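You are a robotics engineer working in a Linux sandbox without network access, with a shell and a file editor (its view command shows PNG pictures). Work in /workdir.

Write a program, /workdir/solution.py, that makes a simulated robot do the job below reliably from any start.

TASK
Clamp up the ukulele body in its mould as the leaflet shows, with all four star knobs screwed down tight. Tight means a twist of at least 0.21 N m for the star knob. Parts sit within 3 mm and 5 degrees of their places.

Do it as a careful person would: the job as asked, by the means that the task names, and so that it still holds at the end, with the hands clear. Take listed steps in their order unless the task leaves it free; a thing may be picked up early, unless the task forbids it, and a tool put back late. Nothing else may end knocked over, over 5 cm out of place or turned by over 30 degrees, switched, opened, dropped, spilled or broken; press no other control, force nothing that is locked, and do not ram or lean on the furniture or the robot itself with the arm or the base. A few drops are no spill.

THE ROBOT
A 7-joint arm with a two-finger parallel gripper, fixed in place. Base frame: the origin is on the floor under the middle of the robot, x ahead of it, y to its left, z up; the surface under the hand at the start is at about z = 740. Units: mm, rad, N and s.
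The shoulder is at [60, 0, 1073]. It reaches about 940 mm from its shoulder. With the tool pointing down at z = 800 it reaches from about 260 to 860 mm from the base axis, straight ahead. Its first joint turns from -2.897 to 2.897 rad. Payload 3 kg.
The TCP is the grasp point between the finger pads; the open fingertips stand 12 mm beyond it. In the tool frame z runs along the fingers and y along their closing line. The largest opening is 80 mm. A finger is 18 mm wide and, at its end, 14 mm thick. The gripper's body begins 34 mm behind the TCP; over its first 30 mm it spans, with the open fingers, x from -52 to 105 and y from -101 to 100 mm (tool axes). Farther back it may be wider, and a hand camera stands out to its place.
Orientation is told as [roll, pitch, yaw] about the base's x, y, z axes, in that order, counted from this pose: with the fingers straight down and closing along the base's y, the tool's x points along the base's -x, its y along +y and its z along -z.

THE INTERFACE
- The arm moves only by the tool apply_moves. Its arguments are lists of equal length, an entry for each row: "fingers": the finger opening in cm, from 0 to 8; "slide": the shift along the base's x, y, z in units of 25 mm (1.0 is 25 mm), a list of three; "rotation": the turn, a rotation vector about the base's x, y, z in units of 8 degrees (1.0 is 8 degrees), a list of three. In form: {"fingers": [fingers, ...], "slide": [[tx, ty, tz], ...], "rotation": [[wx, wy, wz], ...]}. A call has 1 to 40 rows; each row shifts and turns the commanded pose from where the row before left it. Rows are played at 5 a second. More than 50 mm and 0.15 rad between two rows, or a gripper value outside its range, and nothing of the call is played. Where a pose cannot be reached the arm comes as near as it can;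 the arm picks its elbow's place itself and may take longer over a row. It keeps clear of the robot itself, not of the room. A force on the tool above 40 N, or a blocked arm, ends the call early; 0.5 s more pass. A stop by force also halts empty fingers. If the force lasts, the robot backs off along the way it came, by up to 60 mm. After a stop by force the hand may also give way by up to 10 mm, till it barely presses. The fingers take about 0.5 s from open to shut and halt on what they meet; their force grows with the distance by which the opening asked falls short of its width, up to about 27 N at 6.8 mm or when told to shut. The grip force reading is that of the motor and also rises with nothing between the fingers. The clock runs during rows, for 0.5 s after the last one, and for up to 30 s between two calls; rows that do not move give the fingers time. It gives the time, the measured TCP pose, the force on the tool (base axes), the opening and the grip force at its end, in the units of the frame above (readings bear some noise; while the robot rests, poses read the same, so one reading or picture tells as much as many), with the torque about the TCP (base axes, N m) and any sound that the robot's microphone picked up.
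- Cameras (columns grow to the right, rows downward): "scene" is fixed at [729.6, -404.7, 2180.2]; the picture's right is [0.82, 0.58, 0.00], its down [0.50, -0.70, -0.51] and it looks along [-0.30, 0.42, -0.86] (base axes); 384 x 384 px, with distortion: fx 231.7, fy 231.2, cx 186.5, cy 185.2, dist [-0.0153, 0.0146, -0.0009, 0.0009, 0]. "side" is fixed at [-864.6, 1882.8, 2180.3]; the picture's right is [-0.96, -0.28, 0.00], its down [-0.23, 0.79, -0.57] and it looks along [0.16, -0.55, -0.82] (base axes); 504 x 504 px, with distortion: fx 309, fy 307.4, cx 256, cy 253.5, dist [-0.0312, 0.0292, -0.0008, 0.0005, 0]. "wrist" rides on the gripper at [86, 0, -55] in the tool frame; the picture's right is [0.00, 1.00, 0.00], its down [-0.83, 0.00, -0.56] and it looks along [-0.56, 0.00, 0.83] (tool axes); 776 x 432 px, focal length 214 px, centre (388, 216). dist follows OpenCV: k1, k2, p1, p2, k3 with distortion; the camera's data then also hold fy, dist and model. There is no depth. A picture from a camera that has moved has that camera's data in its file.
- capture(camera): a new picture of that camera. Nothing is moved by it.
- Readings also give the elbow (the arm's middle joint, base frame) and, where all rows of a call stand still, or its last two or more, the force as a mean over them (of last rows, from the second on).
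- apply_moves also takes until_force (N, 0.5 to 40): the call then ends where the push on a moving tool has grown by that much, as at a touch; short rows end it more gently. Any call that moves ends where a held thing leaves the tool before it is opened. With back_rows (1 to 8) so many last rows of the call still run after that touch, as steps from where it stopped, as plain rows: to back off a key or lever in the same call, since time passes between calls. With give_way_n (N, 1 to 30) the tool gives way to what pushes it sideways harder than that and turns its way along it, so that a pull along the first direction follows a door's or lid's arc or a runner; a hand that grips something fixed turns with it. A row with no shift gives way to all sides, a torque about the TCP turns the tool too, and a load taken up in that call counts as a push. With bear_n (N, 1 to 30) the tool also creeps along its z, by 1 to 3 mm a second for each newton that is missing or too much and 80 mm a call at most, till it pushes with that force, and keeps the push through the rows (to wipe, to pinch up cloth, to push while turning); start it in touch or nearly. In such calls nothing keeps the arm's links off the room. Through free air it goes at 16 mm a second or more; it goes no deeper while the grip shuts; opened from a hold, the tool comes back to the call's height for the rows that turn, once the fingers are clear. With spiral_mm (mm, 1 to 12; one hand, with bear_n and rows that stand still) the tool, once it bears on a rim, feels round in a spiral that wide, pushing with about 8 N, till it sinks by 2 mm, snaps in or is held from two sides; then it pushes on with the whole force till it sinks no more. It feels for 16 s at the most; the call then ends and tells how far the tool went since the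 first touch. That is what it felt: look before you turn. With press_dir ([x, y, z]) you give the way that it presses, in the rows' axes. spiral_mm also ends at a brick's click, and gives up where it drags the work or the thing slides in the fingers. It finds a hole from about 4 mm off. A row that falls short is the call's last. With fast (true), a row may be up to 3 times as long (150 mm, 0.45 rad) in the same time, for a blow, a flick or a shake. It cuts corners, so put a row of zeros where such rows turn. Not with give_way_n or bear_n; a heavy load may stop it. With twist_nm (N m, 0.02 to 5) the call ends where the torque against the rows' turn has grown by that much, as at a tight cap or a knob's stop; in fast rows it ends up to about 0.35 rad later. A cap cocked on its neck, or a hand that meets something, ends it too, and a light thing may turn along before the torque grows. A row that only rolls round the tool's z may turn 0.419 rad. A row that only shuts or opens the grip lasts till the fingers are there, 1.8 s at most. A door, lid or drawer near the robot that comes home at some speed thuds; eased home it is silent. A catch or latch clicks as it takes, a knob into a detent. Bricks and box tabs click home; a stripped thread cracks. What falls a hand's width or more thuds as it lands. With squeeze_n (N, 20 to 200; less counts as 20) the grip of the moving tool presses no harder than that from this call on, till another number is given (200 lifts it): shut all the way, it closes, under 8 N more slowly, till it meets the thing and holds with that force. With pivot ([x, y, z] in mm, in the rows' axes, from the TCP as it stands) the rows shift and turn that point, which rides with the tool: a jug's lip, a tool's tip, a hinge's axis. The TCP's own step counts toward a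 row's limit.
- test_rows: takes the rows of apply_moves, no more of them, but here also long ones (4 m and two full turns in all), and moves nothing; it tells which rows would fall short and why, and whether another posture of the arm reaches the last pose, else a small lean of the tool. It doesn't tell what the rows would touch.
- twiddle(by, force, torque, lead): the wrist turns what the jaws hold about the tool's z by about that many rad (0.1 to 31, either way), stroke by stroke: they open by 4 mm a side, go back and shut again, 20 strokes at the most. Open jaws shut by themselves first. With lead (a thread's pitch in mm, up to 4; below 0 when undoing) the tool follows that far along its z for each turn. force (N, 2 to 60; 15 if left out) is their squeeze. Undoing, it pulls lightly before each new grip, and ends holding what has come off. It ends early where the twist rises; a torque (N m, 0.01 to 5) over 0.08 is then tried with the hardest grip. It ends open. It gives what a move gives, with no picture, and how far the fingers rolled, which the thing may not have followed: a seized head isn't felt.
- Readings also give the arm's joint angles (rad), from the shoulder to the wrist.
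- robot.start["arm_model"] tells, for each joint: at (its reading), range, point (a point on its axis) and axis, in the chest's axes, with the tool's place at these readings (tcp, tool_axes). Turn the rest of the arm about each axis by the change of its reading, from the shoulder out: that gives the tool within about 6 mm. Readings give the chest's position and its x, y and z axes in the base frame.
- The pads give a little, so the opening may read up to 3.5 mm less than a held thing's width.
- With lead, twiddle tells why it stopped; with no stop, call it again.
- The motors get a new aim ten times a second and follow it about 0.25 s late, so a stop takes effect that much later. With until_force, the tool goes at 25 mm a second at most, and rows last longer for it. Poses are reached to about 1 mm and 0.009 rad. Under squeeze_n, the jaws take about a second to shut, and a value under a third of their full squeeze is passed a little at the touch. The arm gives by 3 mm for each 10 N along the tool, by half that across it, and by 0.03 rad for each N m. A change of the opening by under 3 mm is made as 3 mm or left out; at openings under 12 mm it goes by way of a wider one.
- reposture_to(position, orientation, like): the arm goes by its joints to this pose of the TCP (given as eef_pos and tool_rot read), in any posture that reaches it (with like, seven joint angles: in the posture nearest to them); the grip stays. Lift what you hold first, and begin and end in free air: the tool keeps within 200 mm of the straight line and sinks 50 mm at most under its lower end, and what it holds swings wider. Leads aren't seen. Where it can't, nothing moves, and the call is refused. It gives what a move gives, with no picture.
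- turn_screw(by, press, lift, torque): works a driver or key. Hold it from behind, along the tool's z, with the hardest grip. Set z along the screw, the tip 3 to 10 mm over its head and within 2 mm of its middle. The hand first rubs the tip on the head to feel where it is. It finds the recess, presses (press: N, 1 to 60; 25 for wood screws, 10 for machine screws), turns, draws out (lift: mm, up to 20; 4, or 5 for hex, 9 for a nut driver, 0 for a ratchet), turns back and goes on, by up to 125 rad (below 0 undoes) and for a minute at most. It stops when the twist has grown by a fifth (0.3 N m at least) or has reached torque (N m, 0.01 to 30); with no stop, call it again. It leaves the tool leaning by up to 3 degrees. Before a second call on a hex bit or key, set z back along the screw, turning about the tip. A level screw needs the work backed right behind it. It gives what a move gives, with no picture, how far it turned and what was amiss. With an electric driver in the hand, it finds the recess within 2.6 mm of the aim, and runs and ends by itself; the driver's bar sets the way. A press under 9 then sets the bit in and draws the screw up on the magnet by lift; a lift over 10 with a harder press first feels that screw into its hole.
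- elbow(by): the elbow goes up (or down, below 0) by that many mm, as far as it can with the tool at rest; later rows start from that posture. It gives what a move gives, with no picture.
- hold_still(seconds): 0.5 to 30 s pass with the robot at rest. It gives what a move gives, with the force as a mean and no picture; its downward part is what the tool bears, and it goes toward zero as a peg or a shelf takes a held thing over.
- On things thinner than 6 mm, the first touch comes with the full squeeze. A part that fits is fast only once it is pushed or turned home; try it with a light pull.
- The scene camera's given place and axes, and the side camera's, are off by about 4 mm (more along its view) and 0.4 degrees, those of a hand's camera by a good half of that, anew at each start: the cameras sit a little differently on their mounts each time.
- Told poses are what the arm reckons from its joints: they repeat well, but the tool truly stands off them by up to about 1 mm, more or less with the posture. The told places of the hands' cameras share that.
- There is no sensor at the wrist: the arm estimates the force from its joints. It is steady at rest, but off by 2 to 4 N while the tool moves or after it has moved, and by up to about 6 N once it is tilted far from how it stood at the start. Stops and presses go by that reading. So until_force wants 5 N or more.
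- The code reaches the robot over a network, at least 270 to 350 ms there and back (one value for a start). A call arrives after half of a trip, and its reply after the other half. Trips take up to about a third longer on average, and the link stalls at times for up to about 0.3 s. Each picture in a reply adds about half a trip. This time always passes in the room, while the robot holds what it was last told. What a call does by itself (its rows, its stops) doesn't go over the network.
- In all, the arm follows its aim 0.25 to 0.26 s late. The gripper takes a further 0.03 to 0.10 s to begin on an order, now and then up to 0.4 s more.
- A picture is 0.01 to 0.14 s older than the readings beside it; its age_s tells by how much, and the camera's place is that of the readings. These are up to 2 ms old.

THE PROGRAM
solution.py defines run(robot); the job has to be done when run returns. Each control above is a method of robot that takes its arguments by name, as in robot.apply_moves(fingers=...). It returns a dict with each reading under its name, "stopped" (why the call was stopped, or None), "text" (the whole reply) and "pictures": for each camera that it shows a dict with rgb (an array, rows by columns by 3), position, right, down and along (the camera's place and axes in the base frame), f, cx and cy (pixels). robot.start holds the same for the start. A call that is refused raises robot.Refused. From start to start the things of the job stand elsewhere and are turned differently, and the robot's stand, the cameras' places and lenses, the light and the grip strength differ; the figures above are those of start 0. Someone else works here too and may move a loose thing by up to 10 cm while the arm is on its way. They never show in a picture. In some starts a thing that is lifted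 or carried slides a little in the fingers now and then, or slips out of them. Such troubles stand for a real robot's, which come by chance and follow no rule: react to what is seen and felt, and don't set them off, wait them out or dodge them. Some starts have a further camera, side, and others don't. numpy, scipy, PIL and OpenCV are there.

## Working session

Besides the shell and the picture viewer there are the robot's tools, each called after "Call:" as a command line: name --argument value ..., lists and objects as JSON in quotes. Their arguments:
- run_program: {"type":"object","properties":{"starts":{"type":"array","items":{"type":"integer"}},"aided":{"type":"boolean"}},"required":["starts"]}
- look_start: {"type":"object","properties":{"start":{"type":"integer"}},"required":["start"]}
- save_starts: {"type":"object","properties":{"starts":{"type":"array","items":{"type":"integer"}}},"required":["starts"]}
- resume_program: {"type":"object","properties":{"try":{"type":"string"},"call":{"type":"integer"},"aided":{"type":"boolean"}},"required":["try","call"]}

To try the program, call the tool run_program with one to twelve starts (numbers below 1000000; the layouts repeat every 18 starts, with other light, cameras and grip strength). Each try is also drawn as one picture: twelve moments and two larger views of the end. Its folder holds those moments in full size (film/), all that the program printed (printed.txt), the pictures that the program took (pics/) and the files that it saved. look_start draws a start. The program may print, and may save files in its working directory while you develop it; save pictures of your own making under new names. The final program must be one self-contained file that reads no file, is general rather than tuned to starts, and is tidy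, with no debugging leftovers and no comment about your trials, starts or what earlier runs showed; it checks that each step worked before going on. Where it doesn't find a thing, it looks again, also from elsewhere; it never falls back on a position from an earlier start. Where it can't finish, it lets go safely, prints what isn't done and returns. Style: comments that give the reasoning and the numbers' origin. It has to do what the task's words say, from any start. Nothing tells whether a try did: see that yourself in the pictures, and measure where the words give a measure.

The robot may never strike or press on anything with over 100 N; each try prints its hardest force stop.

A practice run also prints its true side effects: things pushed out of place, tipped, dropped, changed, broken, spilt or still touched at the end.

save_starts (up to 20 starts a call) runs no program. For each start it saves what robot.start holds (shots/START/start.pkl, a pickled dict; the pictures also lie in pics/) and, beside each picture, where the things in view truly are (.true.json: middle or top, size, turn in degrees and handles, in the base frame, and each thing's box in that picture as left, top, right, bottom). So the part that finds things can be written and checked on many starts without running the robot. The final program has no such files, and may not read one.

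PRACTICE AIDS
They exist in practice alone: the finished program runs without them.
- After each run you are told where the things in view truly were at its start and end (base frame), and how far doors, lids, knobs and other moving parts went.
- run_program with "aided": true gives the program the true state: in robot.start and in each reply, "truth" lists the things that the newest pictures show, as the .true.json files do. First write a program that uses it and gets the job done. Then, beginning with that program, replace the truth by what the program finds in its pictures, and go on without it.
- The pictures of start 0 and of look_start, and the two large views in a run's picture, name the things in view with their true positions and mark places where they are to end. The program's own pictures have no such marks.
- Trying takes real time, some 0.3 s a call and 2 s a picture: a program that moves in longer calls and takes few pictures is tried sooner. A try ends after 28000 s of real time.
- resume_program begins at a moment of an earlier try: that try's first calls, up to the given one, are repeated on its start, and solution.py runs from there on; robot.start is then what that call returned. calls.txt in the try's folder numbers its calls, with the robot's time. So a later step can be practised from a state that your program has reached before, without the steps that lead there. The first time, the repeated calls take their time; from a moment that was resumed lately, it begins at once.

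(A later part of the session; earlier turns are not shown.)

```bash
cd /workdir; cat dev/a_head.py dev/b_shape.py dev/c_parts.py
```

```text
import functools
import itertools

import cv2
import numpy as np
from scipy.interpolate import CubicSpline
from scipy.spatial.distance import cdist
from scipy.spatial.transform import Rotation

# ----------------------------------------------------------------------------
# Poses: 4 x 4 matrices, mm and rad
# ----------------------------------------------------------------------------
X, Y, Z = np.eye(3)
DOWN = np.diag([-1.0, 1.0, -1.0])       # the tool's axes when tool_rot reads zero
CORNERS = np.array(list(itertools.product((False, True), repeat=3)))
deg = np.radians


def unit(v):
    v = np.asarray(v, float)
    return v / np.maximum(np.linalg.norm(v, axis=-1, keepdims=True), 1e-12)


def rot(vector):
    return Rotation.from_rotvec(vector).as_matrix()


def rotvec(matrix):
    return Rotation.from_matrix(matrix).as_rotvec()


def squared(axes):
    """The rotation nearest to three rounded axes."""
    u, _, vt = np.linalg.svd(axes)
    return u @ vt


def pose(p=(0, 0, 0), R=None):
    T = np.eye(4)
    T[:3, 3] = p
    if R is not None:
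        T[:3, :3] = R
    return T


def flat(x, y, z, yaw=0.0):
    return pose((x, y, z), rot(Z * yaw))


def inv(T):
    return pose(-T[:3, :3].T @ T[:3, 3], T[:3, :3].T)


def carry(T, points):
    return np.asarray(points, float) @ T[:3, :3].T + T[:3, 3]


def shifted(T, by):
    return pose(T[:3, 3] + by, T[:3, :3])


def raised(T, by):
    return shifted(T, Z * by)


def nudged(T, step):
    """T after a shift step[:3] and a turn step[3:] about its own origin."""
    return pose(T[:3, 3] + step[:3], rot(step[3:]) @ T[:3, :3])


def gap(A, B):
    """The step that takes pose A to pose B."""
    return np.r_[B[:3, 3] - A[:3, 3], rotvec(B[:3, :3] @ A[:3, :3].T)]


def apart(A, B):
    """Distance and angle between two poses."""
    step = gap(A, B)
    return np.linalg.norm(step[:3]), np.linalg.norm(step[3:])


def yaw_of(T):
    return np.arctan2(T[1, 0], T[0, 0])


def wrap(angle):
    return (angle + np.pi) % (2 * np.pi) - np.pi


# ----------------------------------------------------------------------------
# Shapes: every thing is a stack of prisms
# ----------------------------------------------------------------------------
def circle(x, y, diameter, n=16):
    a = np.arange(n) * 2 * np.pi / n
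    return np.c_[x + diameter / 2 * np.cos(a), y + diameter / 2 * np.sin(a)]


def rectangle(x0, x1, y0, y1):
    return np.array([[x0, y0], [x1, y0], [x1, y1], [x0, y1]], float)


def anticlockwise(ring):
    ring = np.asarray(ring, float)
    nxt = np.roll(ring, -1, 0)
    return ring if np.sum(ring[:, 0] * nxt[:, 1] - ring[:, 1] * nxt[:, 0]) > 0 else ring[::-1]


class Prism:
    """An outline with holes, drawn up from z0 to z1. `lines` names the edges worth
    looking for in a picture: t(op), b(ottom), u(pright)."""

    def __init__(self, outline, z0, z1, holes=(), lines="tbu"):
        rings = [anticlockwise(outline)] + [anticlockwise(h)[::-1] for h in holes]
        self.z0, self.z1, self.lines = z0, z1, lines
        self.a = np.vstack(rings)
        self.d = np.vstack([np.roll(r, -1, 0) - r for r in rings])
        self.length = np.linalg.norm(self.d, axis=1)
        self.normal = unit(self.d[:, ::-1] * [1, -1])
        first = np.cumsum([0] + [len(r) for r in rings])
        self.before = np.concatenate([np.roll(np.arange(len(r)), 1) + k for r, k in zip(rings, first)])
        self.sharp = np.sum(self.normal * self.normal[self.before], 1) < np.cos(deg(50))
        self.low, self.high = np.r_[self.a.min(0), z0], np.r_[self.a.max(0), z1]
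        self.middle = (self.low + self.high) / 2

    def along_outline(self, spacing):
        ends = np.cumsum(self.length)
        count = max(4, int(ends[-1] / spacing))
        s = (np.arange(count) + 0.5) * ends[-1] / count
        k = np.searchsorted(ends, s)
        return self.a[k] + self.d[k] * (1 - (ends[k] - s) / self.length[k])[:, None], k

    def edges(self, eye, spacing):
        """Points on the edges that face the eye, their directions, the way out of the
        body at each, and whether it lies on the contour (only one of its faces shows)."""
        facing = np.sum((eye[:2] - self.a) * self.normal, 1) > 0
        xy, k = self.along_outline(spacing)
        rows = [np.zeros((0, 10))]
        for letter, z, up in (("t", self.z1, 1), ("b", self.z0, -1)):
            if letter in self.lines:
                cap = (eye[2] - z) * up > 0
                one = np.ones(len(k))
                row = np.c_[xy, z * one, unit(self.d[k]), 0 * one, self.normal[k], up * one, facing[k] != cap]
                rows.append(row[facing[k] | cap])
        if "u" in self.lines:
            contour = facing != facing[self.before]
            count = max(2, int((self.z1 - self.z0) / spacing))
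            z = self.z0 + (np.arange(count) + 0.5) / count * (self.z1 - self.z0)
            for i in np.flatnonzero(contour | (facing & self.sharp)):
                out = unit(self.normal[i] + self.normal[self.before[i]])
                row = np.tile(np.r_[self.a[i], 0, Z, out, 0, contour[i]], (count, 1))
                row[:, 2] = z
                rows.append(row)
        return np.vstack(rows)

    def covers(self, xy):
        """Which points lie within the outline (even-odd rule)."""
        dy = xy[:, None, 1] - self.a[:, 1]
        across = (dy < 0) != (dy < self.d[:, 1])
        slope = self.d[:, 0] / np.where(self.d[:, 1] == 0, 1, self.d[:, 1])
        return np.sum(across & (xy[:, None, 0] < self.a[:, 0] + dy * slope), 1) % 2 == 1

    def hides(self, points, eye):
        """Which points the prism hides from the eye."""
        ray = eye - points
        ray[np.abs(ray) < 1e-9] = 1e-9
        t0, t1 = (self.low - points) / ray, (self.high - points) / ray
        enter, leave = np.minimum(t0, t1).max(1), np.maximum(t0, t1).min(1)
        hidden = np.zeros(len(points), bool)
        near = np.flatnonzero((leave > np.maximum(enter, 0)) & (enter < 1))
        if len(near):
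            p, r = points[near], ray[near]
            wx, wy = self.a[:, 0] - p[:, :1], self.a[:, 1] - p[:, 1:2]
            det = r[:, :1] * self.d[:, 1] - r[:, 1:2] * self.d[:, 0] + 1e-12
            t = (wx * self.d[:, 1] - wy * self.d[:, 0]) / det
            s = (wx * r[:, 1:2] - wy * r[:, :1]) / det
            z = p[:, 2:] + t * r[:, 2:]
            wall = (t > 0) & (t < 1) & (s >= 0) & (s <= 1) & (z > self.z0) & (z < self.z1)
            middle = (np.maximum(enter[near], 0) + np.minimum(leave[near], 1)) / 2
            hidden[near] = wall.any(1) | self.covers((p + r * middle[:, None])[:, :2])
        return hidden

    def skin(self):
        """Points all over the prism, closer together than a fingertip is wide."""
        xy = np.vstack([self.along_outline(4.0)[0], self.a[self.sharp]])
        heights = np.linspace(self.z0, self.z1, int((self.z1 - self.z0) / 10) + 2)
        grid = np.mgrid[self.low[0]:self.high[0]:7, self.low[1]:self.high[1]:7].reshape(2, -1).T
        layers = [(xy, z) for z in heights] + [(grid[self.covers(grid)], z) for z in (self.z0, self.z1)]
        return np.vstack([np.c_[xy, np.full(len(xy), z)] for xy, z in layers])


def box(x0, x1, y0, y1, z0, z1, **more):
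    return Prism(rectangle(x0, x1, y0, y1), z0, z1, **more)


def brick(dx, dy, dz, **more):
    return box(-dx / 2, dx / 2, -dy / 2, dy / 2, -dz / 2, dz / 2, **more)


def hidden_by(bodies, points, eye):
    """Which points any of the (prisms, pose) pairs hides from the eye."""
    hidden = np.zeros(len(points), bool)
    for prisms, T in bodies:
        back = inv(T)
        local, local_eye = carry(back, points), carry(back, eye)
        for prism in prisms:
            hidden |= prism.hides(local, local_eye)
    return hidden


class Thing:
    """A shape and the pose at which it was last seen or left (None where that isn't known).
    `screen` is the shape with which it hides other things."""

    def __init__(self, name, shape, T=None, screen=None):
        self.name, self.shape, self.T, self.screen = name, shape, T, screen or shape
        self.skin = np.vstack([prism.skin() for prism in shape])
        self.low, self.high = self.skin.min(0), self.skin.max(0)

    def bottom(self, T):
        return carry(T, self.skin)[:, 2].min()


# ----------------------------------------------------------------------------
# The kit, as measured from pictures. The mould's frame has its origin under the
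# mould's middle at floor level, y towards TAIL and x towards the clamp bars.
# A part's own origin is its middle; sides and soundboard share the cavity's x, y.
# ----------------------------------------------------------------------------
BENCH, BOARD, FLOOR, RIM = 740.0, 752.7, 762.4, 798.2      # tops of bench, workboard, cavity floor, mould
PIN_TOP, RIM_PIN_TOP, STUD_TOP = 776.4, 823.0, 846.0
SIDE_TOP = FLOOR + 50
BAR_TOP = SIDE_TOP + 2.5 + 16
BOARD_X, BOARD_Y = (-138.0, 232.0), 460.0
STUDS = [(x, y) for y in (56.0, -74.0) for x in (103.0, -103.0)]
NECK_PIN, TAIL_PIN, WAIST_PINS, RIM_PINS = -100.1, 104.1, -26.4, 134.0
# Half of the cavity's outline, from neck to tail.
CAVITY_POINTS = [(0, -117.2), (19.9, -116.4), (39.6, -111.5), (52.9, -102.9), (60.3, -89.9), (62.2, -77),
                 (60.3, -61.2), (54.4, -44.3), (51.1, -25), (54.7, -8.3), (64.7, 8), (76.3, 26.8), (83.2, 44.6),
                 (84.7, 60), (81.9, 78), (72.3, 95.4), (57.3, 107.3), (39.8, 113.6), (20, 116.6), (0, 117.2)]
POCKETS = [(50.6, -80.0), (43.2, -8.0), (73.3, 55.0)]      # inner end (x) and middle (y) of each


def body_outline(outwards=0.0, n=48):
    """The cavity's outline moved outwards; points 0 to n are its +x half."""
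    half = np.array(CAVITY_POINTS, float)
    loop = np.vstack([half, half[-2::-1] * [-1, 1]])
    t = np.r_[0, np.cumsum(np.linalg.norm(np.diff(loop, axis=0), axis=1))]
    spline, s = CubicSpline(t, loop, bc_type="periodic"), np.linspace(0, t[-1], 2 * n, endpoint=False)
    return spline(s) + outwards * unit(spline(s, 1))[:, ::-1] * [1, -1]


def mould_shape():
    cavity = body_outline()
    shape = [Prism(rectangle(-118, 118, -152, 152), BOARD, RIM, holes=[cavity], lines="t"),
             Prism(cavity, BOARD, FLOOR, lines="")]
    shape += [Prism(circle(x, y, 6, 8), RIM, STUD_TOP, lines="u") for x, y in STUDS]
    shape += [Prism(circle(0, y, 6, 8), RIM, RIM_PIN_TOP, lines="") for y in (-RIM_PINS, RIM_PINS)]
    pins = [(0, NECK_PIN), (0, TAIL_PIN), (25, WAIST_PINS), (-25, WAIST_PINS)]
    return shape + [Prism(circle(x, y, 4, 8), FLOOR, PIN_TOP, lines="") for x, y in pins]


def side_shape(hand):
    """A bent side for the +x (hand 1) or -x (hand -1) half: 2.4 thick, 0.5 inside the cavity."""
    outer, inner = body_outline(-0.5)[:49], body_outline(-2.9)[:49]
    outer[[0, -1], 0] = inner[[0, -1], 0] = 0.5
    shape = [Prism(np.vstack([outer, inner[::-1]]) * [hand, 1], -25, 25)]
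    for x, y in POCKETS:
        for y0, y1, top in ((y - 7.5, y - 4, 23.9), (y + 4, y + 7.5, 23.9), (y - 4, y + 4, 14.4)):
            wall = np.interp([y0, y1], inner[:, 1], inner[:, 0]) + 0.5
            outline = np.array([[x, y0], [wall[0], y0], [wall[1], y1], [x, y1]])
            shape.append(Prism(outline * [hand, 1], 8.2, top, lines="t" if top > 20 else ""))
    return shape


def soundboard_shape():
    half = body_outline(1.2)[:49]
    half = half[half[:, 0] > 15]
    half = np.vstack([[12, -145], [12, -118.1], half, [12, 118.1], [12, 145]])
    holes = [circle(0, -44, 44, 28), circle(0, RIM_PINS, 6.6, 12), circle(0, -RIM_PINS, 6.6, 12)]
    return [Prism(np.vstack([half, half[::-1] * [-1, 1]]), -1.25, 1.25, holes=holes, lines="t")]


MOULD = mould_shape()
WORKBOARD = [box(*BOARD_X, -BOARD_Y, BOARD_Y, BENCH, BOARD, lines="t")]
SOUNDBOARD = soundboard_shape()
BAR = [brick(234, 24, 16, holes=[circle(-103, 0, 7.8, 12), circle(103, 0, 7.8, 12)])]
WASHER = [Prism(circle(0, 0, 22, 24), -1.5, 1.5, holes=[circle(0, 0, 6.6, 12)])]

NECK_BLOCK = [brick(43.6, 21.7, 49, holes=[circle(0, 0, 6.6, 12)])]
TAIL_BLOCK = [brick(35.8, 14, 49, holes=[circle(0, 0, 6.4, 12)])]
SPREADER = [brick(95.6, 18.6, 24, holes=[circle(x, 0, 7, 12) for x in (-25, 25)])]
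LOBES = 13.6 + 1.6 * np.cos(np.arange(36) * np.pi / 3)      # six lobes, one of them on the x axis
KNOB = [Prism(circle(0, 0, 2, 36) * LOBES[:, None], -2, 9.5, holes=[circle(0, 0, 6.2, 12)]),
        Prism(circle(0, 0, 15.2), -9.5, -2, holes=[circle(0, 0, 6.2, 12)], lines="bu")]

# The hand, in the tool's frame. Its shadow is drawn a little large, to mask it in pictures.
HAND_SHADOW_FRAME = pose(R=np.c_[Y, Z, X])


def hand_shadow(opening):
    finger = np.array([[-1, 13], [15.5, 13], [16, -6], [30, -26], [32, -60], [4, -60], [4, -28], [8, -22],
                       [6, -10], [-1, -10]]) + [opening / 2, 0]
    return [Prism(finger, -10.5, 10.5), Prism(finger * [-1, 1], -10.5, 10.5), box(-104, 104, -100, -34, -22, 22)]


# The workboard has fixed rests for bars, braces, soundboard and washers.
BAR_HOMES = [flat(x, 0, 786.7, np.pi / 2) for x in (157, 209)]
WASHER_HOMES = [flat(-58 + 70 * k, 382, 764.2) for k in range(4)]
RESTS = ([box(x - 17, x + 17, y - 8, y + 8, BOARD, 778.7, lines="t") for x in (157, 209) for y in (-70, 70)]
         + [box(x - 4, x + 4, -440, -416, BOARD, 760.8, lines="t") for x in (-81, 15, 112.5, 181.5)]
         + [box(135, 159, y - 4, y + 4, BOARD, 760.8, lines="t") for y in (-375, -315)]
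         + [Prism(circle(*T[:2, 3], 12), BOARD, 762.7, lines="") for T in WASHER_HOMES])

# The leaflet is an A3 card that leans back at 62 degrees on a prop. It is a prism on its side:
# LEAFLET_FRAME takes it to a level frame under the middle of its foot, x towards its back.
LEAFLET = [Prism([[0, 2.5], [1, 2], [140, 264], [139, 264.5]], -210, 210),
           Prism([[2, 2], [190, 0], [140, 262]], -209, 209, lines="")]
LEAFLET_FRAME = pose(R=np.c_[X, Z, -Y])
```

```bash
cd /workdir; cat dev/c_zkit.py dev/d_vision.py
```

```text
# ----------------------------------------------------------------------------
# The parts: where each waits, where it belongs and how it is held
# ----------------------------------------------------------------------------
class Grip:
    """The tool's pose in a part's frame, the width between the pads, and how much it is disliked."""

    def __init__(self, at, closing, width, approach=-Z, cost=0.0):
        y = unit(closing)
        self.T, self.width, self.cost = pose(at, np.c_[np.cross(y, approach), y, approach]), width, cost
        # Room for a millimetre or two of error on each side; under 12 mm the jaws take a detour.
        self.before, self.after = max(13, width + 8), max(13, width + 5)


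def from_above(at, closing, width, cost=0.0, leans=(0,)):
    """Grips from above with the camera on either side, leaning about the closing line."""
    return [Grip(at, side * np.array(closing, float), width, rot(unit(closing) * deg(lean)) @ -Z, cost + abs(lean) / 10)
            for side in (1, -1) for lean in leans]


def all_round(middle, size, axis):
    """Grips on two opposite faces of a box, from every direction and on any patch of them."""
    closing, u, v = np.roll(np.eye(3), -axis, 0)
    half = np.array(size) / 2

    def face(across):
        return np.array([a * u + b * v for a in across(half @ u) for b in across(half @ v)])

    samples, grips = face(lambda h: np.linspace(-h, h, int(h) + 3)), []
    patches = face(lambda h: (0, -5, 5) if h < 3 else np.linspace(-h, h, 3 if h < 8 else 5))
    for angle, patch in itertools.product(deg([a + b for a in range(0, 360, 90) for b in (0, 18, 36, 45, 54, 72)]), patches):
        approach = rot(closing * angle) @ u
        # A pad is 18 mm square with its middle 3 mm beyond the TCP. It needs a span to hold a part
        # against turning, and the part has to stay short of the palm, which is 34 mm behind the TCP.
        local = (samples - patch) @ np.c_[np.cross(closing, approach), approach]
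        under = local[np.abs(local).max(1) < 8]
        span = np.linalg.norm(np.ptp(under, axis=0)) if len(under) else 0
        if span > 6 and np.all((local[:, 1] > -33) | (np.abs(local[:, 0]) > 60)):
            cost = 12 / span + np.linalg.norm(patch) / 40
            grips += [Grip(middle + patch - 3 * approach, side * closing, size[axis], approach, cost) for side in (1, -1)]
    return grips


def turns(count, over=False):
    """The turns about z, and the flips, that leave a part looking the same."""
    return np.array([pose(R=rot(Z * 2 * np.pi * k / count) @ flip)
                     for k in range(count) for flip in ([np.eye(3), rot(X * np.pi)] if over else [np.eye(3)])])


class Part(Thing):
    """`home` (its rest on the workboard, if it has one) and `seat` are in the mould's frame. `depth` is
    how far it slides from meeting its pins or pocket to its seat, `over` the height at which it is clear
    of all. `grips` serve to seat it. `ups` are its directions that may point up when it lies loose, and
    `faces` the box and the closing axes by which it can be turned over."""

    def __init__(self, name, shape, home, seat, twins, grips, depth, over, ups=(Z,), faces=()):
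        super().__init__(name, shape)
        self.home, self.seat, self.twins, self.grips = home, seat, twins, grips
        self.depth, self.over, self.ups, self.faces = depth, over, ups, faces
        self.radius = np.linalg.norm(self.high - self.low) / 2
        self.middle = (self.low + self.high) / 2
        self.held = None      # its pose in the tool's frame while it is in the hand
        self.done = False

    def holds(self):
        """The grips that serve to move it about on the bench."""
        return self.grips + [grip for face in self.faces for grip in all_round(*face)]

    def centre(self, T=None):
        return carry(self.T if T is None else T, self.middle)

    def stances(self, ups, step):
        """The part resting on the origin, with each of these directions up and turned by steps of about `step`."""
        count, kept = 12 * int(np.ceil(np.pi / 6 / step)), np.zeros((0, 3, 3))
        for up, k in itertools.product(ups, range(count)):
            R = rot(Z * 2 * np.pi * k / count) @ Rotation.align_vectors([Z], [up])[0].as_matrix()
            # The trace tells the angle between two rotations: twins of a kept one are left out.
            if np.einsum("kij,tij->kt", kept, R @ self.twins[:, :3, :3]).max(initial=0) < 1 + 2 * np.cos(3 / count):
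                kept = np.vstack([kept, R[None]])
        return [pose(-R @ self.middle * [1, 1, 0] - Z * self.bottom(pose(R=R)), R) for R in kept]


LEANS = (0, -12, 12, -24, 24)


def side(hand):
    # Held by its wall between two pockets, near its centre of mass. 14 mm of it stand out of the mould.
    wall = body_outline(-1.7)[:49]
    grips = []
    for y, cost in ((20, 0), (32, 1), (-50, 3)):
        k = np.argmin(np.abs(wall[:, 1] - y))
        along = wall[k + 1] - wall[k - 1]
        grips += from_above((hand * wall[k, 0], wall[k, 1], 26.5), (hand * along[1], -along[0], 0), 2.4, cost)
    home = flat(0, -285, BOARD + 25, -np.pi / 2) @ flat(15 * hand, -1.1, 0)
    return Part("bent side", side_shape(hand), home, flat(0, 0, FLOOR + 25), turns(1), grips, RIM - FLOOR, 55)


def block(name, shape, y):
    # The fingers sit off the middle, away from the wall, and high, to keep the hand's body above the studs.
    size = 2 * shape[0].high
    grips = [g for off in (-4.5, 4.5) for g in from_above((0, off, 26.5), X, size[0], 0, LEANS)]
    return Part(name, shape, None, flat(0, y, FLOOR + 24.5), turns(2, True), grips, PIN_TOP - FLOOR, 62,
                (Z, Y, X), [(0 * Z, size, axis) for axis in range(3)])


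def spreader():
    return Part("waist spreader", SPREADER, None, flat(0, WAIST_PINS, FLOOR + 12), turns(2, True),
                from_above((0, 0, 12), Y, 18.6, 0, LEANS), PIN_TOP - FLOOR, 62,
                (Z, Y, X), [(0 * Z, 2 * SPREADER[0].high, axis) for axis in (1, 2)])


def brace(name, length, home, y):
    # The fingertips stay just above the rests. At the medium brace's middle the neck block is in their way.
    grips = [g for off in (0, -34, 34) for g in from_above((off, 0, 8.5), Y, 7, abs(off) / 20, LEANS)]
    return Part(name, [brick(length, 7, 10)], home, flat(0, y, SIDE_TOP - 5.6), turns(2, True), grips, 9.5, 20, (Z, Y))


def soundboard():
    # One finger goes into the sound hole and the other to the waist, where the two edges are nearest.
    # Each flat pad bridges a hollow edge and so stands off it a little.
    grips = []
    for hand in (1, -1):
        closing = unit([hand * 52.7, 11.5, 0])
        grips += from_above(np.array([0, -44, 7]) + 37.4 * closing, closing, 34.6, 0, (0, -12, 12))
    return Part("soundboard", SOUNDBOARD, flat(32, 268, 767.9, np.pi / 2), flat(0, 0, SIDE_TOP + 1.25), turns(1),
                grips, RIM_PIN_TOP - SIDE_TOP, 18)


def bar(home, y):
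    grips = from_above((0, 0, 7.5), Y, 24, 0, (0,))
    return Part("clamp bar", BAR, home, flat(0, y, BAR_TOP - 8), turns(2, True), grips, STUD_TOP - BAR_TOP + 16, 40, (Z, Y))


def washer(home, x, y):
    # The second grip is for a washer that has fallen flat on the bench.
    grips = from_above((0, 0, 9), Y, 22) + from_above((0, 0, 11.4), Y, 22, 2)
    return Part("washer", WASHER, home, flat(x, y, BAR_TOP + 1.5), turns(12), grips, STUD_TOP - BAR_TOP, 24)


def knob(x, y):
    # Best held on two lobes a side. Beside the workboard's edge it may have to be held askew, or high up.
    grips = [g for spin, width, cost in ((90, 26.8, 0), (0, 30.4, 0.7), (15, 29.5, 1), (-15, 29.5, 1))
             for z, more in ((8, 0), (12.5, 0.7), (16.5, 2)) for g in from_above(z * Z, rot(Z * deg(spin)) @ X, width, cost + more)]
    # It may lie on its top, on two lobes, or slant on two lobes and the boss. It is turned over by two lobes' tips.
    return Part("star knob", KNOB, None, flat(x, y, BAR_TOP + 3 + 9.5), turns(6), grips,
                STUD_TOP - BAR_TOP - 3, 22, (Z, Y, -Z, unit([0, 0.8, 0.6])), [(3.75 * Z, (30.4, 2, 11.5), 0)])


def kit():
    """All parts, in the leaflet's order."""
    return ([side(1), side(-1), block("neck block", NECK_BLOCK, NECK_PIN), block("tail block", TAIL_BLOCK, TAIL_PIN),
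             spreader(), brace("long brace", 160.5, flat(-33, -428, 765.8), 55),
             brace("short brace", 100, flat(147, -345, 765.8, np.pi / 2), -8),
             brace("medium brace", 115, flat(147, -428, 765.8), -80), soundboard(),
             bar(BAR_HOMES[0], 56), bar(BAR_HOMES[1], -74)]
            + [washer(home, *stud) for home, stud in zip(WASHER_HOMES, STUDS)] + [knob(*stud) for stud in STUDS])


# ----------------------------------------------------------------------------
# Seeing: shapes are fitted to the edges in the hand camera's pictures
# ----------------------------------------------------------------------------
def lookup(image, pixels):
    """The image's values at any array of pixels; zero outside it."""
    listed = np.reshape(pixels, (-1, 2))
    # remap takes maps of limited size, so the points are folded into rows.
    folded = np.zeros((len(listed) // 1024 + 1, 1024, 2), np.float32)
    folded.reshape(-1, 2)[:len(listed)] = listed
    values = cv2.remap(np.ascontiguousarray(image), folded, None, cv2.INTER_LINEAR)
    return values.reshape((-1,) + image.shape[2:])[:len(listed)].reshape(np.shape(pixels)[:-1] + image.shape[2:])


class Mount:
    """The camera's pose on the tool. It starts as told and is then calibrated."""

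    def __init__(self, picture, tool):
        self.T = inv(tool) @ pose(picture["position"], squared(np.c_[picture["right"], picture["down"], picture["along"]]))


class View:
    """A picture of the hand's camera, placed by the tool's reading: the camera's own told place
    is off by a further millimetre or two in the room's frame."""

    def __init__(self, picture, tool, opening, mount):
        self.rgb = np.asarray(picture["rgb"])
        image = self.rgb.astype(np.float32)
        # Brightness and grain differ between cameras: scale to one mean, smooth lightly.
        self.image = cv2.GaussianBlur(image * (110.0 / image.mean()), (0, 0), 0.6)
        self.f, self.centre = picture["f"], np.array([picture["cx"], picture["cy"]])
        self.tool, self.opening, self.mount = tool, opening, mount

    @property
    def camera(self):
        return self.tool @ self.mount.T

    @property
    def eye(self):
        return self.camera[:3, 3]

    def project(self, points):
        c = carry(inv(self.camera), points)
        return self.centre + self.f * c[..., :2] / np.maximum(c[..., 2:], 1.0)

    def rays(self, pixels):
        xy = (np.asarray(pixels, float) - self.centre) / self.f
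        return unit(np.concatenate([xy, np.ones_like(xy[..., :1])], -1)) @ self.camera[:3, :3].T

    def inside(self, pixels, margin=4):
        size = np.array(self.rgb.shape[1::-1])
        return np.all((pixels > margin) & (pixels < size - 1 - margin), -1)

    def hand(self):
        return [(hand_shadow(self.opening), self.tool @ HAND_SHADOW_FRAME)]

    def clear_of(self, bodies):
        """A mask of the pixels that show none of these bodies."""
        rows, columns = self.rgb.shape[:2]
        pixels = np.stack(np.meshgrid(np.arange(2, columns, 4), np.arange(2, rows, 4)), -1)
        hidden = hidden_by(bodies, self.eye + 1000 * self.rays(pixels.reshape(-1, 2)), self.eye)
        mask = (~hidden).reshape(pixels.shape[:2]).astype(np.uint8)
        return cv2.erode(cv2.resize(mask, (columns, rows), interpolation=cv2.INTER_NEAREST),
                         np.ones((7, 7)), borderValue=0)

    def clear_of_hand(self):
        return self.clear_of(self.hand())


class Edges:
    """The visible edge points of a body in a view, with their normals in the picture."""

    def __init__(self, view, prisms, T, others=(), spacing=3.0, in_frame=True):
        eye = carry(inv(T), view.eye)
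        parts = [prism.edges(eye, spacing) for prism in prisms]
        rows = np.vstack(parts)
        owner = np.repeat(np.arange(len(parts)), [len(p) for p in parts])
        if in_frame:      # else the picture's border and the hand are left to the caller
            keep = view.inside(view.project(carry(T, rows[:, :3])))
            rows, owner = rows[keep], owner[keep]
        # Sight is tested from just outside the edge, so that its own faces don't hide it.
        probe = rows[:, :3] + 0.15 * rows[:, 6:9] + 0.5 * unit(eye - rows[:, :3])
        bodies = [(prisms, T)] + list(others) + (view.hand() if in_frame else [])
        keep = ~hidden_by(bodies, carry(T, probe), view.eye)
        rows, owner = rows[keep], owner[keep]
        points = carry(T, rows[:, :3])
        pixels = view.project(points)
        along = view.project(points + rows[:, 3:6] @ T[:3, :3].T) - pixels
        # An edge seen end on has no direction in the picture.
        keep = np.linalg.norm(along, axis=1) > 0.25 * view.f / np.linalg.norm(points - view.eye, axis=1)
        self.view, self.owner, self.rows = view, owner[keep], rows[keep]
        self.local, self.contour = rows[keep, :3], rows[keep, 9] > 0
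        self.pixels, self.along = pixels[keep], unit(along[keep])
        normal = self.along[:, ::-1] * [1, -1]
        out = view.project(points[keep] + 0.3 * rows[keep, 6:9] @ T[:3, :3].T) - self.pixels
        self.normal = normal * np.where(np.sum(normal * out, 1) < 0, -1, 1)[:, None]

    def search(self, reach):
        """Finds the colour step nearest to each point, within `reach` pixels of it."""
        s = np.arange(-reach - 1, reach + 1.01, 0.5)
        line = self.pixels[:, None] + s[:, None] * self.normal[:, None]
        profile = sum(lookup(self.view.image, line + k * self.along[:, None]) for k in (-1.5, 0, 1.5)) / 3
        step = np.linalg.norm(profile[:, 2:] - profile[:, :-2], axis=2)
        left, mid, right = step[:, :-2], step[:, 1:-1], step[:, 2:]
        s = s[2:-2]
        # Beyond some 25 grey levels a stronger step is no likelier to be the right one.
        score = np.tanh(mid / 25) * np.exp(-0.5 * (s / (0.7 * reach)) ** 2) * (mid >= left) * (mid > right)
        k = score.argmax(1)
        i = np.arange(len(k))
        bend = np.minimum(left[i, k] - 2 * mid[i, k] + right[i, k], -1e-6)
        self.offset = s[k] + np.clip(0.25 * (left[i, k] - right[i, k]) / bend, -0.5, 0.5)
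        self.strength = np.clip((mid[i, k] - 3) / 12, 0, 1) * (score[i, k] > 0)
        self.found = self.pixels + self.offset[:, None] * self.normal
        return self

    def misfit(self, T):
        """Pixels from each point, with the body at T, to its step; and how that changes
        per mm that the point moves in the room."""
        camera = self.view.camera
        points = carry(T, self.local)
        c = carry(inv(camera), points)
        xy = c[:, :2] / c[:, 2:]
        error = np.sum((self.found - self.view.centre - self.view.f * xy) * self.normal, 1)
        slope = np.c_[self.normal, -np.sum(self.normal * xy, 1)] * self.view.f / c[:, 2:]
        return error, slope @ camera[:3, :3].T, points

    def weights(self, error, reach):
        return self.strength * np.clip(1 - (error / (0.6 + 0.8 * reach)) ** 2, 0, 1) ** 2

    def agreeing(self):
        return (np.abs(self.offset) < 1.0) & (self.strength > 0.15)


def fit(views, prisms, T, spread, others=(), reaches=(5, 3, 2, 1.5), spacing=2.5, axes=np.eye(3)):
    """Moves a body from T till its edges lie on the pictures' colour steps. `spread` is how far
    it may stray: three shifts along the columns of `axes` and three turns about its middle.
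    Returns the pose and the share of its visible edges that the pictures bear out."""
    middle = pose(prisms[0].middle)
    first, basis = T @ middle, np.kron(np.eye(2), axes)
    stiffness = basis @ np.diag(1 / np.maximum(spread, 1e-5) ** 2) @ basis.T
    for reach in reaches:
        seen = [Edges(view, prisms, T, others, spacing).search(reach) for view in views]
        for _ in range(2):
            centred = T @ middle
            H, g = stiffness.copy(), stiffness @ gap(centred, first)
            for edges in seen:
                error, slope, points = edges.misfit(T)
                J = np.c_[slope, np.cross(points - centred[:3, 3], slope)]
                weight = edges.weights(error, reach)
                H += J.T @ (J * weight[:, None])
                g += J.T @ (weight * error)
            T = nudged(centred, np.linalg.solve(H, g)) @ inv(middle)
    return T, borne_out(views, prisms, T, others, spacing)


def borne_out(views, prisms, T, others=(), spacing=2.5):
    agreeing, total = 0, 5      # a handful of points proves nothing
    for view in views:
        edges = Edges(view, prisms, T, others, spacing).search(2)
        weight = np.where(edges.contour, 1.0, 0.5)
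        agreeing, total = agreeing + weight @ edges.agreeing(), total + weight.sum()
    return agreeing / total


def calibrate(views, prisms, T, reaches=(10, 7, 5, 3, 2, 1.5, 1.5)):
    """Fits the camera's mount together with the place of a level body of known height. The views
    must be turned against each other, or a shift of the one can't be told from one of the other."""
    mount, T = views[0].mount, flat(T[0, 3], T[1, 3], 0, yaw_of(T))
    damping = 1 / np.r_[30, 30, 1e-5, 1e-5, 1e-5, 0.1, [5] * 3, [0.01] * 3] ** 2
    for reach in reaches:
        H, g = np.diag(damping), 0
        for view in views:
            edges = Edges(view, prisms, T, spacing=4.0).search(reach)
            error, slope, points = edges.misfit(T)
            R = view.camera[:3, :3]
            J = np.c_[slope, np.cross(points - T[:3, 3], slope), -slope @ R, -np.cross(points - view.eye, slope) @ R]
            weight = edges.weights(error, reach)
            H += J.T @ (J * weight[:, None])
            g += J.T @ (weight * error)
        step = np.linalg.solve(H, g)
        T, mount.T = nudged(T, step[:6]), mount.T @ pose(step[6:9], rot(step[9:]))
    return T


class Grain:
    """How clearly and in which direction edges run in a view, with the angle doubled so that dark
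    to light counts like light to dark. The edges of known bodies are rubbed out."""

    def __init__(self, view, known):
        gx, gy = (cv2.Sobel(view.image, -1, *d) / 4 for d in ((1, 0), (0, 1)))
        field = np.dstack([np.sum(gx * gx - gy * gy, 2), np.sum(2 * gx * gy, 2)])
        field /= np.linalg.norm(field, axis=2, keepdims=True) + 14 ** 2      # half strength at 14 grey levels
        self.view, self.shown = view, view.clear_of_hand.astype(np.float32)
        unexplained = view.clear_of_hand.copy()
        for k, (prisms, T) in enumerate(known):
            for pixel in Edges(view, prisms, T, known[:k] + known[k + 1:], 2.0).pixels:
                cv2.circle(unexplained, tuple(np.round(pixel).astype(int).tolist()), 2, 0, -1)
        self.field, self.blurs = field * unexplained[..., None], {}

    def blurred(self, sigma):
        sigma = 1.4 ** round(np.log(max(sigma, 0.7)) / np.log(1.4))
        if sigma not in self.blurs:
            field = cv2.GaussianBlur(self.field, (0, 0), sigma) * float(np.hypot(1, sigma / 1.5))
            field /= np.maximum(np.linalg.norm(field, axis=2, keepdims=True), 1)
            self.blurs[sigma] = np.dstack([field, self.shown])
        return self.blurs[sigma]

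    def match(self, prisms, T, shifts, cell):
        """For a body at T and each small shift of it: how well its edges follow the grain, summed,
        and how many of them are in sight."""
        view = self.view
        edges = Edges(view, prisms, T, spacing=1.5 * cell, in_frame=False)
        points = (carry(inv(view.camera) @ T, edges.local) + (shifts @ view.camera[:3, :3])[:, None]).astype(np.float32)
        pixels = points[..., :2] * (view.f / np.maximum(points[..., 2:], 1)) + view.centre.astype(np.float32)
        depth = np.linalg.norm(carry(T, prisms[0].middle) - view.eye)
        found = lookup(self.blurred(0.45 * cell * view.f / depth), pixels)
        nx, ny = edges.normal.T
        weight = np.where(edges.contour, 1.0, 0.5)      # inner edges show only in some lights
        return (found[..., 0] @ (weight * (nx * nx - ny * ny)) + found[..., 1] @ (weight * 2 * nx * ny),
                found[..., 2] @ weight, weight.sum())


def sweep(grains, prisms, stances, spots, cell, most):
    """Tries a body in each stance (its pose over a spot) on each spot. Returns the best poses,
    none of them within three cells of a better one of the same slant."""
    found = []
    if not len(spots):
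        return []
    _, tile = np.unique(np.floor((spots - spots.min(0))[:, :2] / (30 * cell)), axis=0, return_inverse=True)
    for k in range(tile.max() + 1):      # within a tile the same edges are in sight
        some = spots[tile.ravel() == k]
        centre = some.mean(0)
        near = [g for g in grains if g.view.inside(g.view.project(some + stances[0][:3, :3] @ prisms[0].middle
                                                                  + stances[0][:3, 3])).any()]
        for stance in stances if near else ():
            sums = [g.match(prisms, shifted(stance, centre), some - centre, cell) for g in near]
            total, shown = (sum(s[i] for s in sums) for i in (0, 1))
            score = total / (shown + 0.3 * max(s[2] for s in sums) + 1)
            for _ in range(2):
                best = score.argmax()
                found.append((score[best], shifted(stance, some[best])))
                score[np.linalg.norm(some - some[best], axis=1) < 6 * cell] = 0
    kept = []
    for score, T in sorted(found, key=lambda f: -f[0]):
        if all(np.linalg.norm(T[:3, 3] - K[:3, 3]) > 3 * cell or T[2, :3] @ K[2, :3] < 0.95 for K in kept):
            kept.append(T)
            if len(kept) == most:
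                break
    return kept
```

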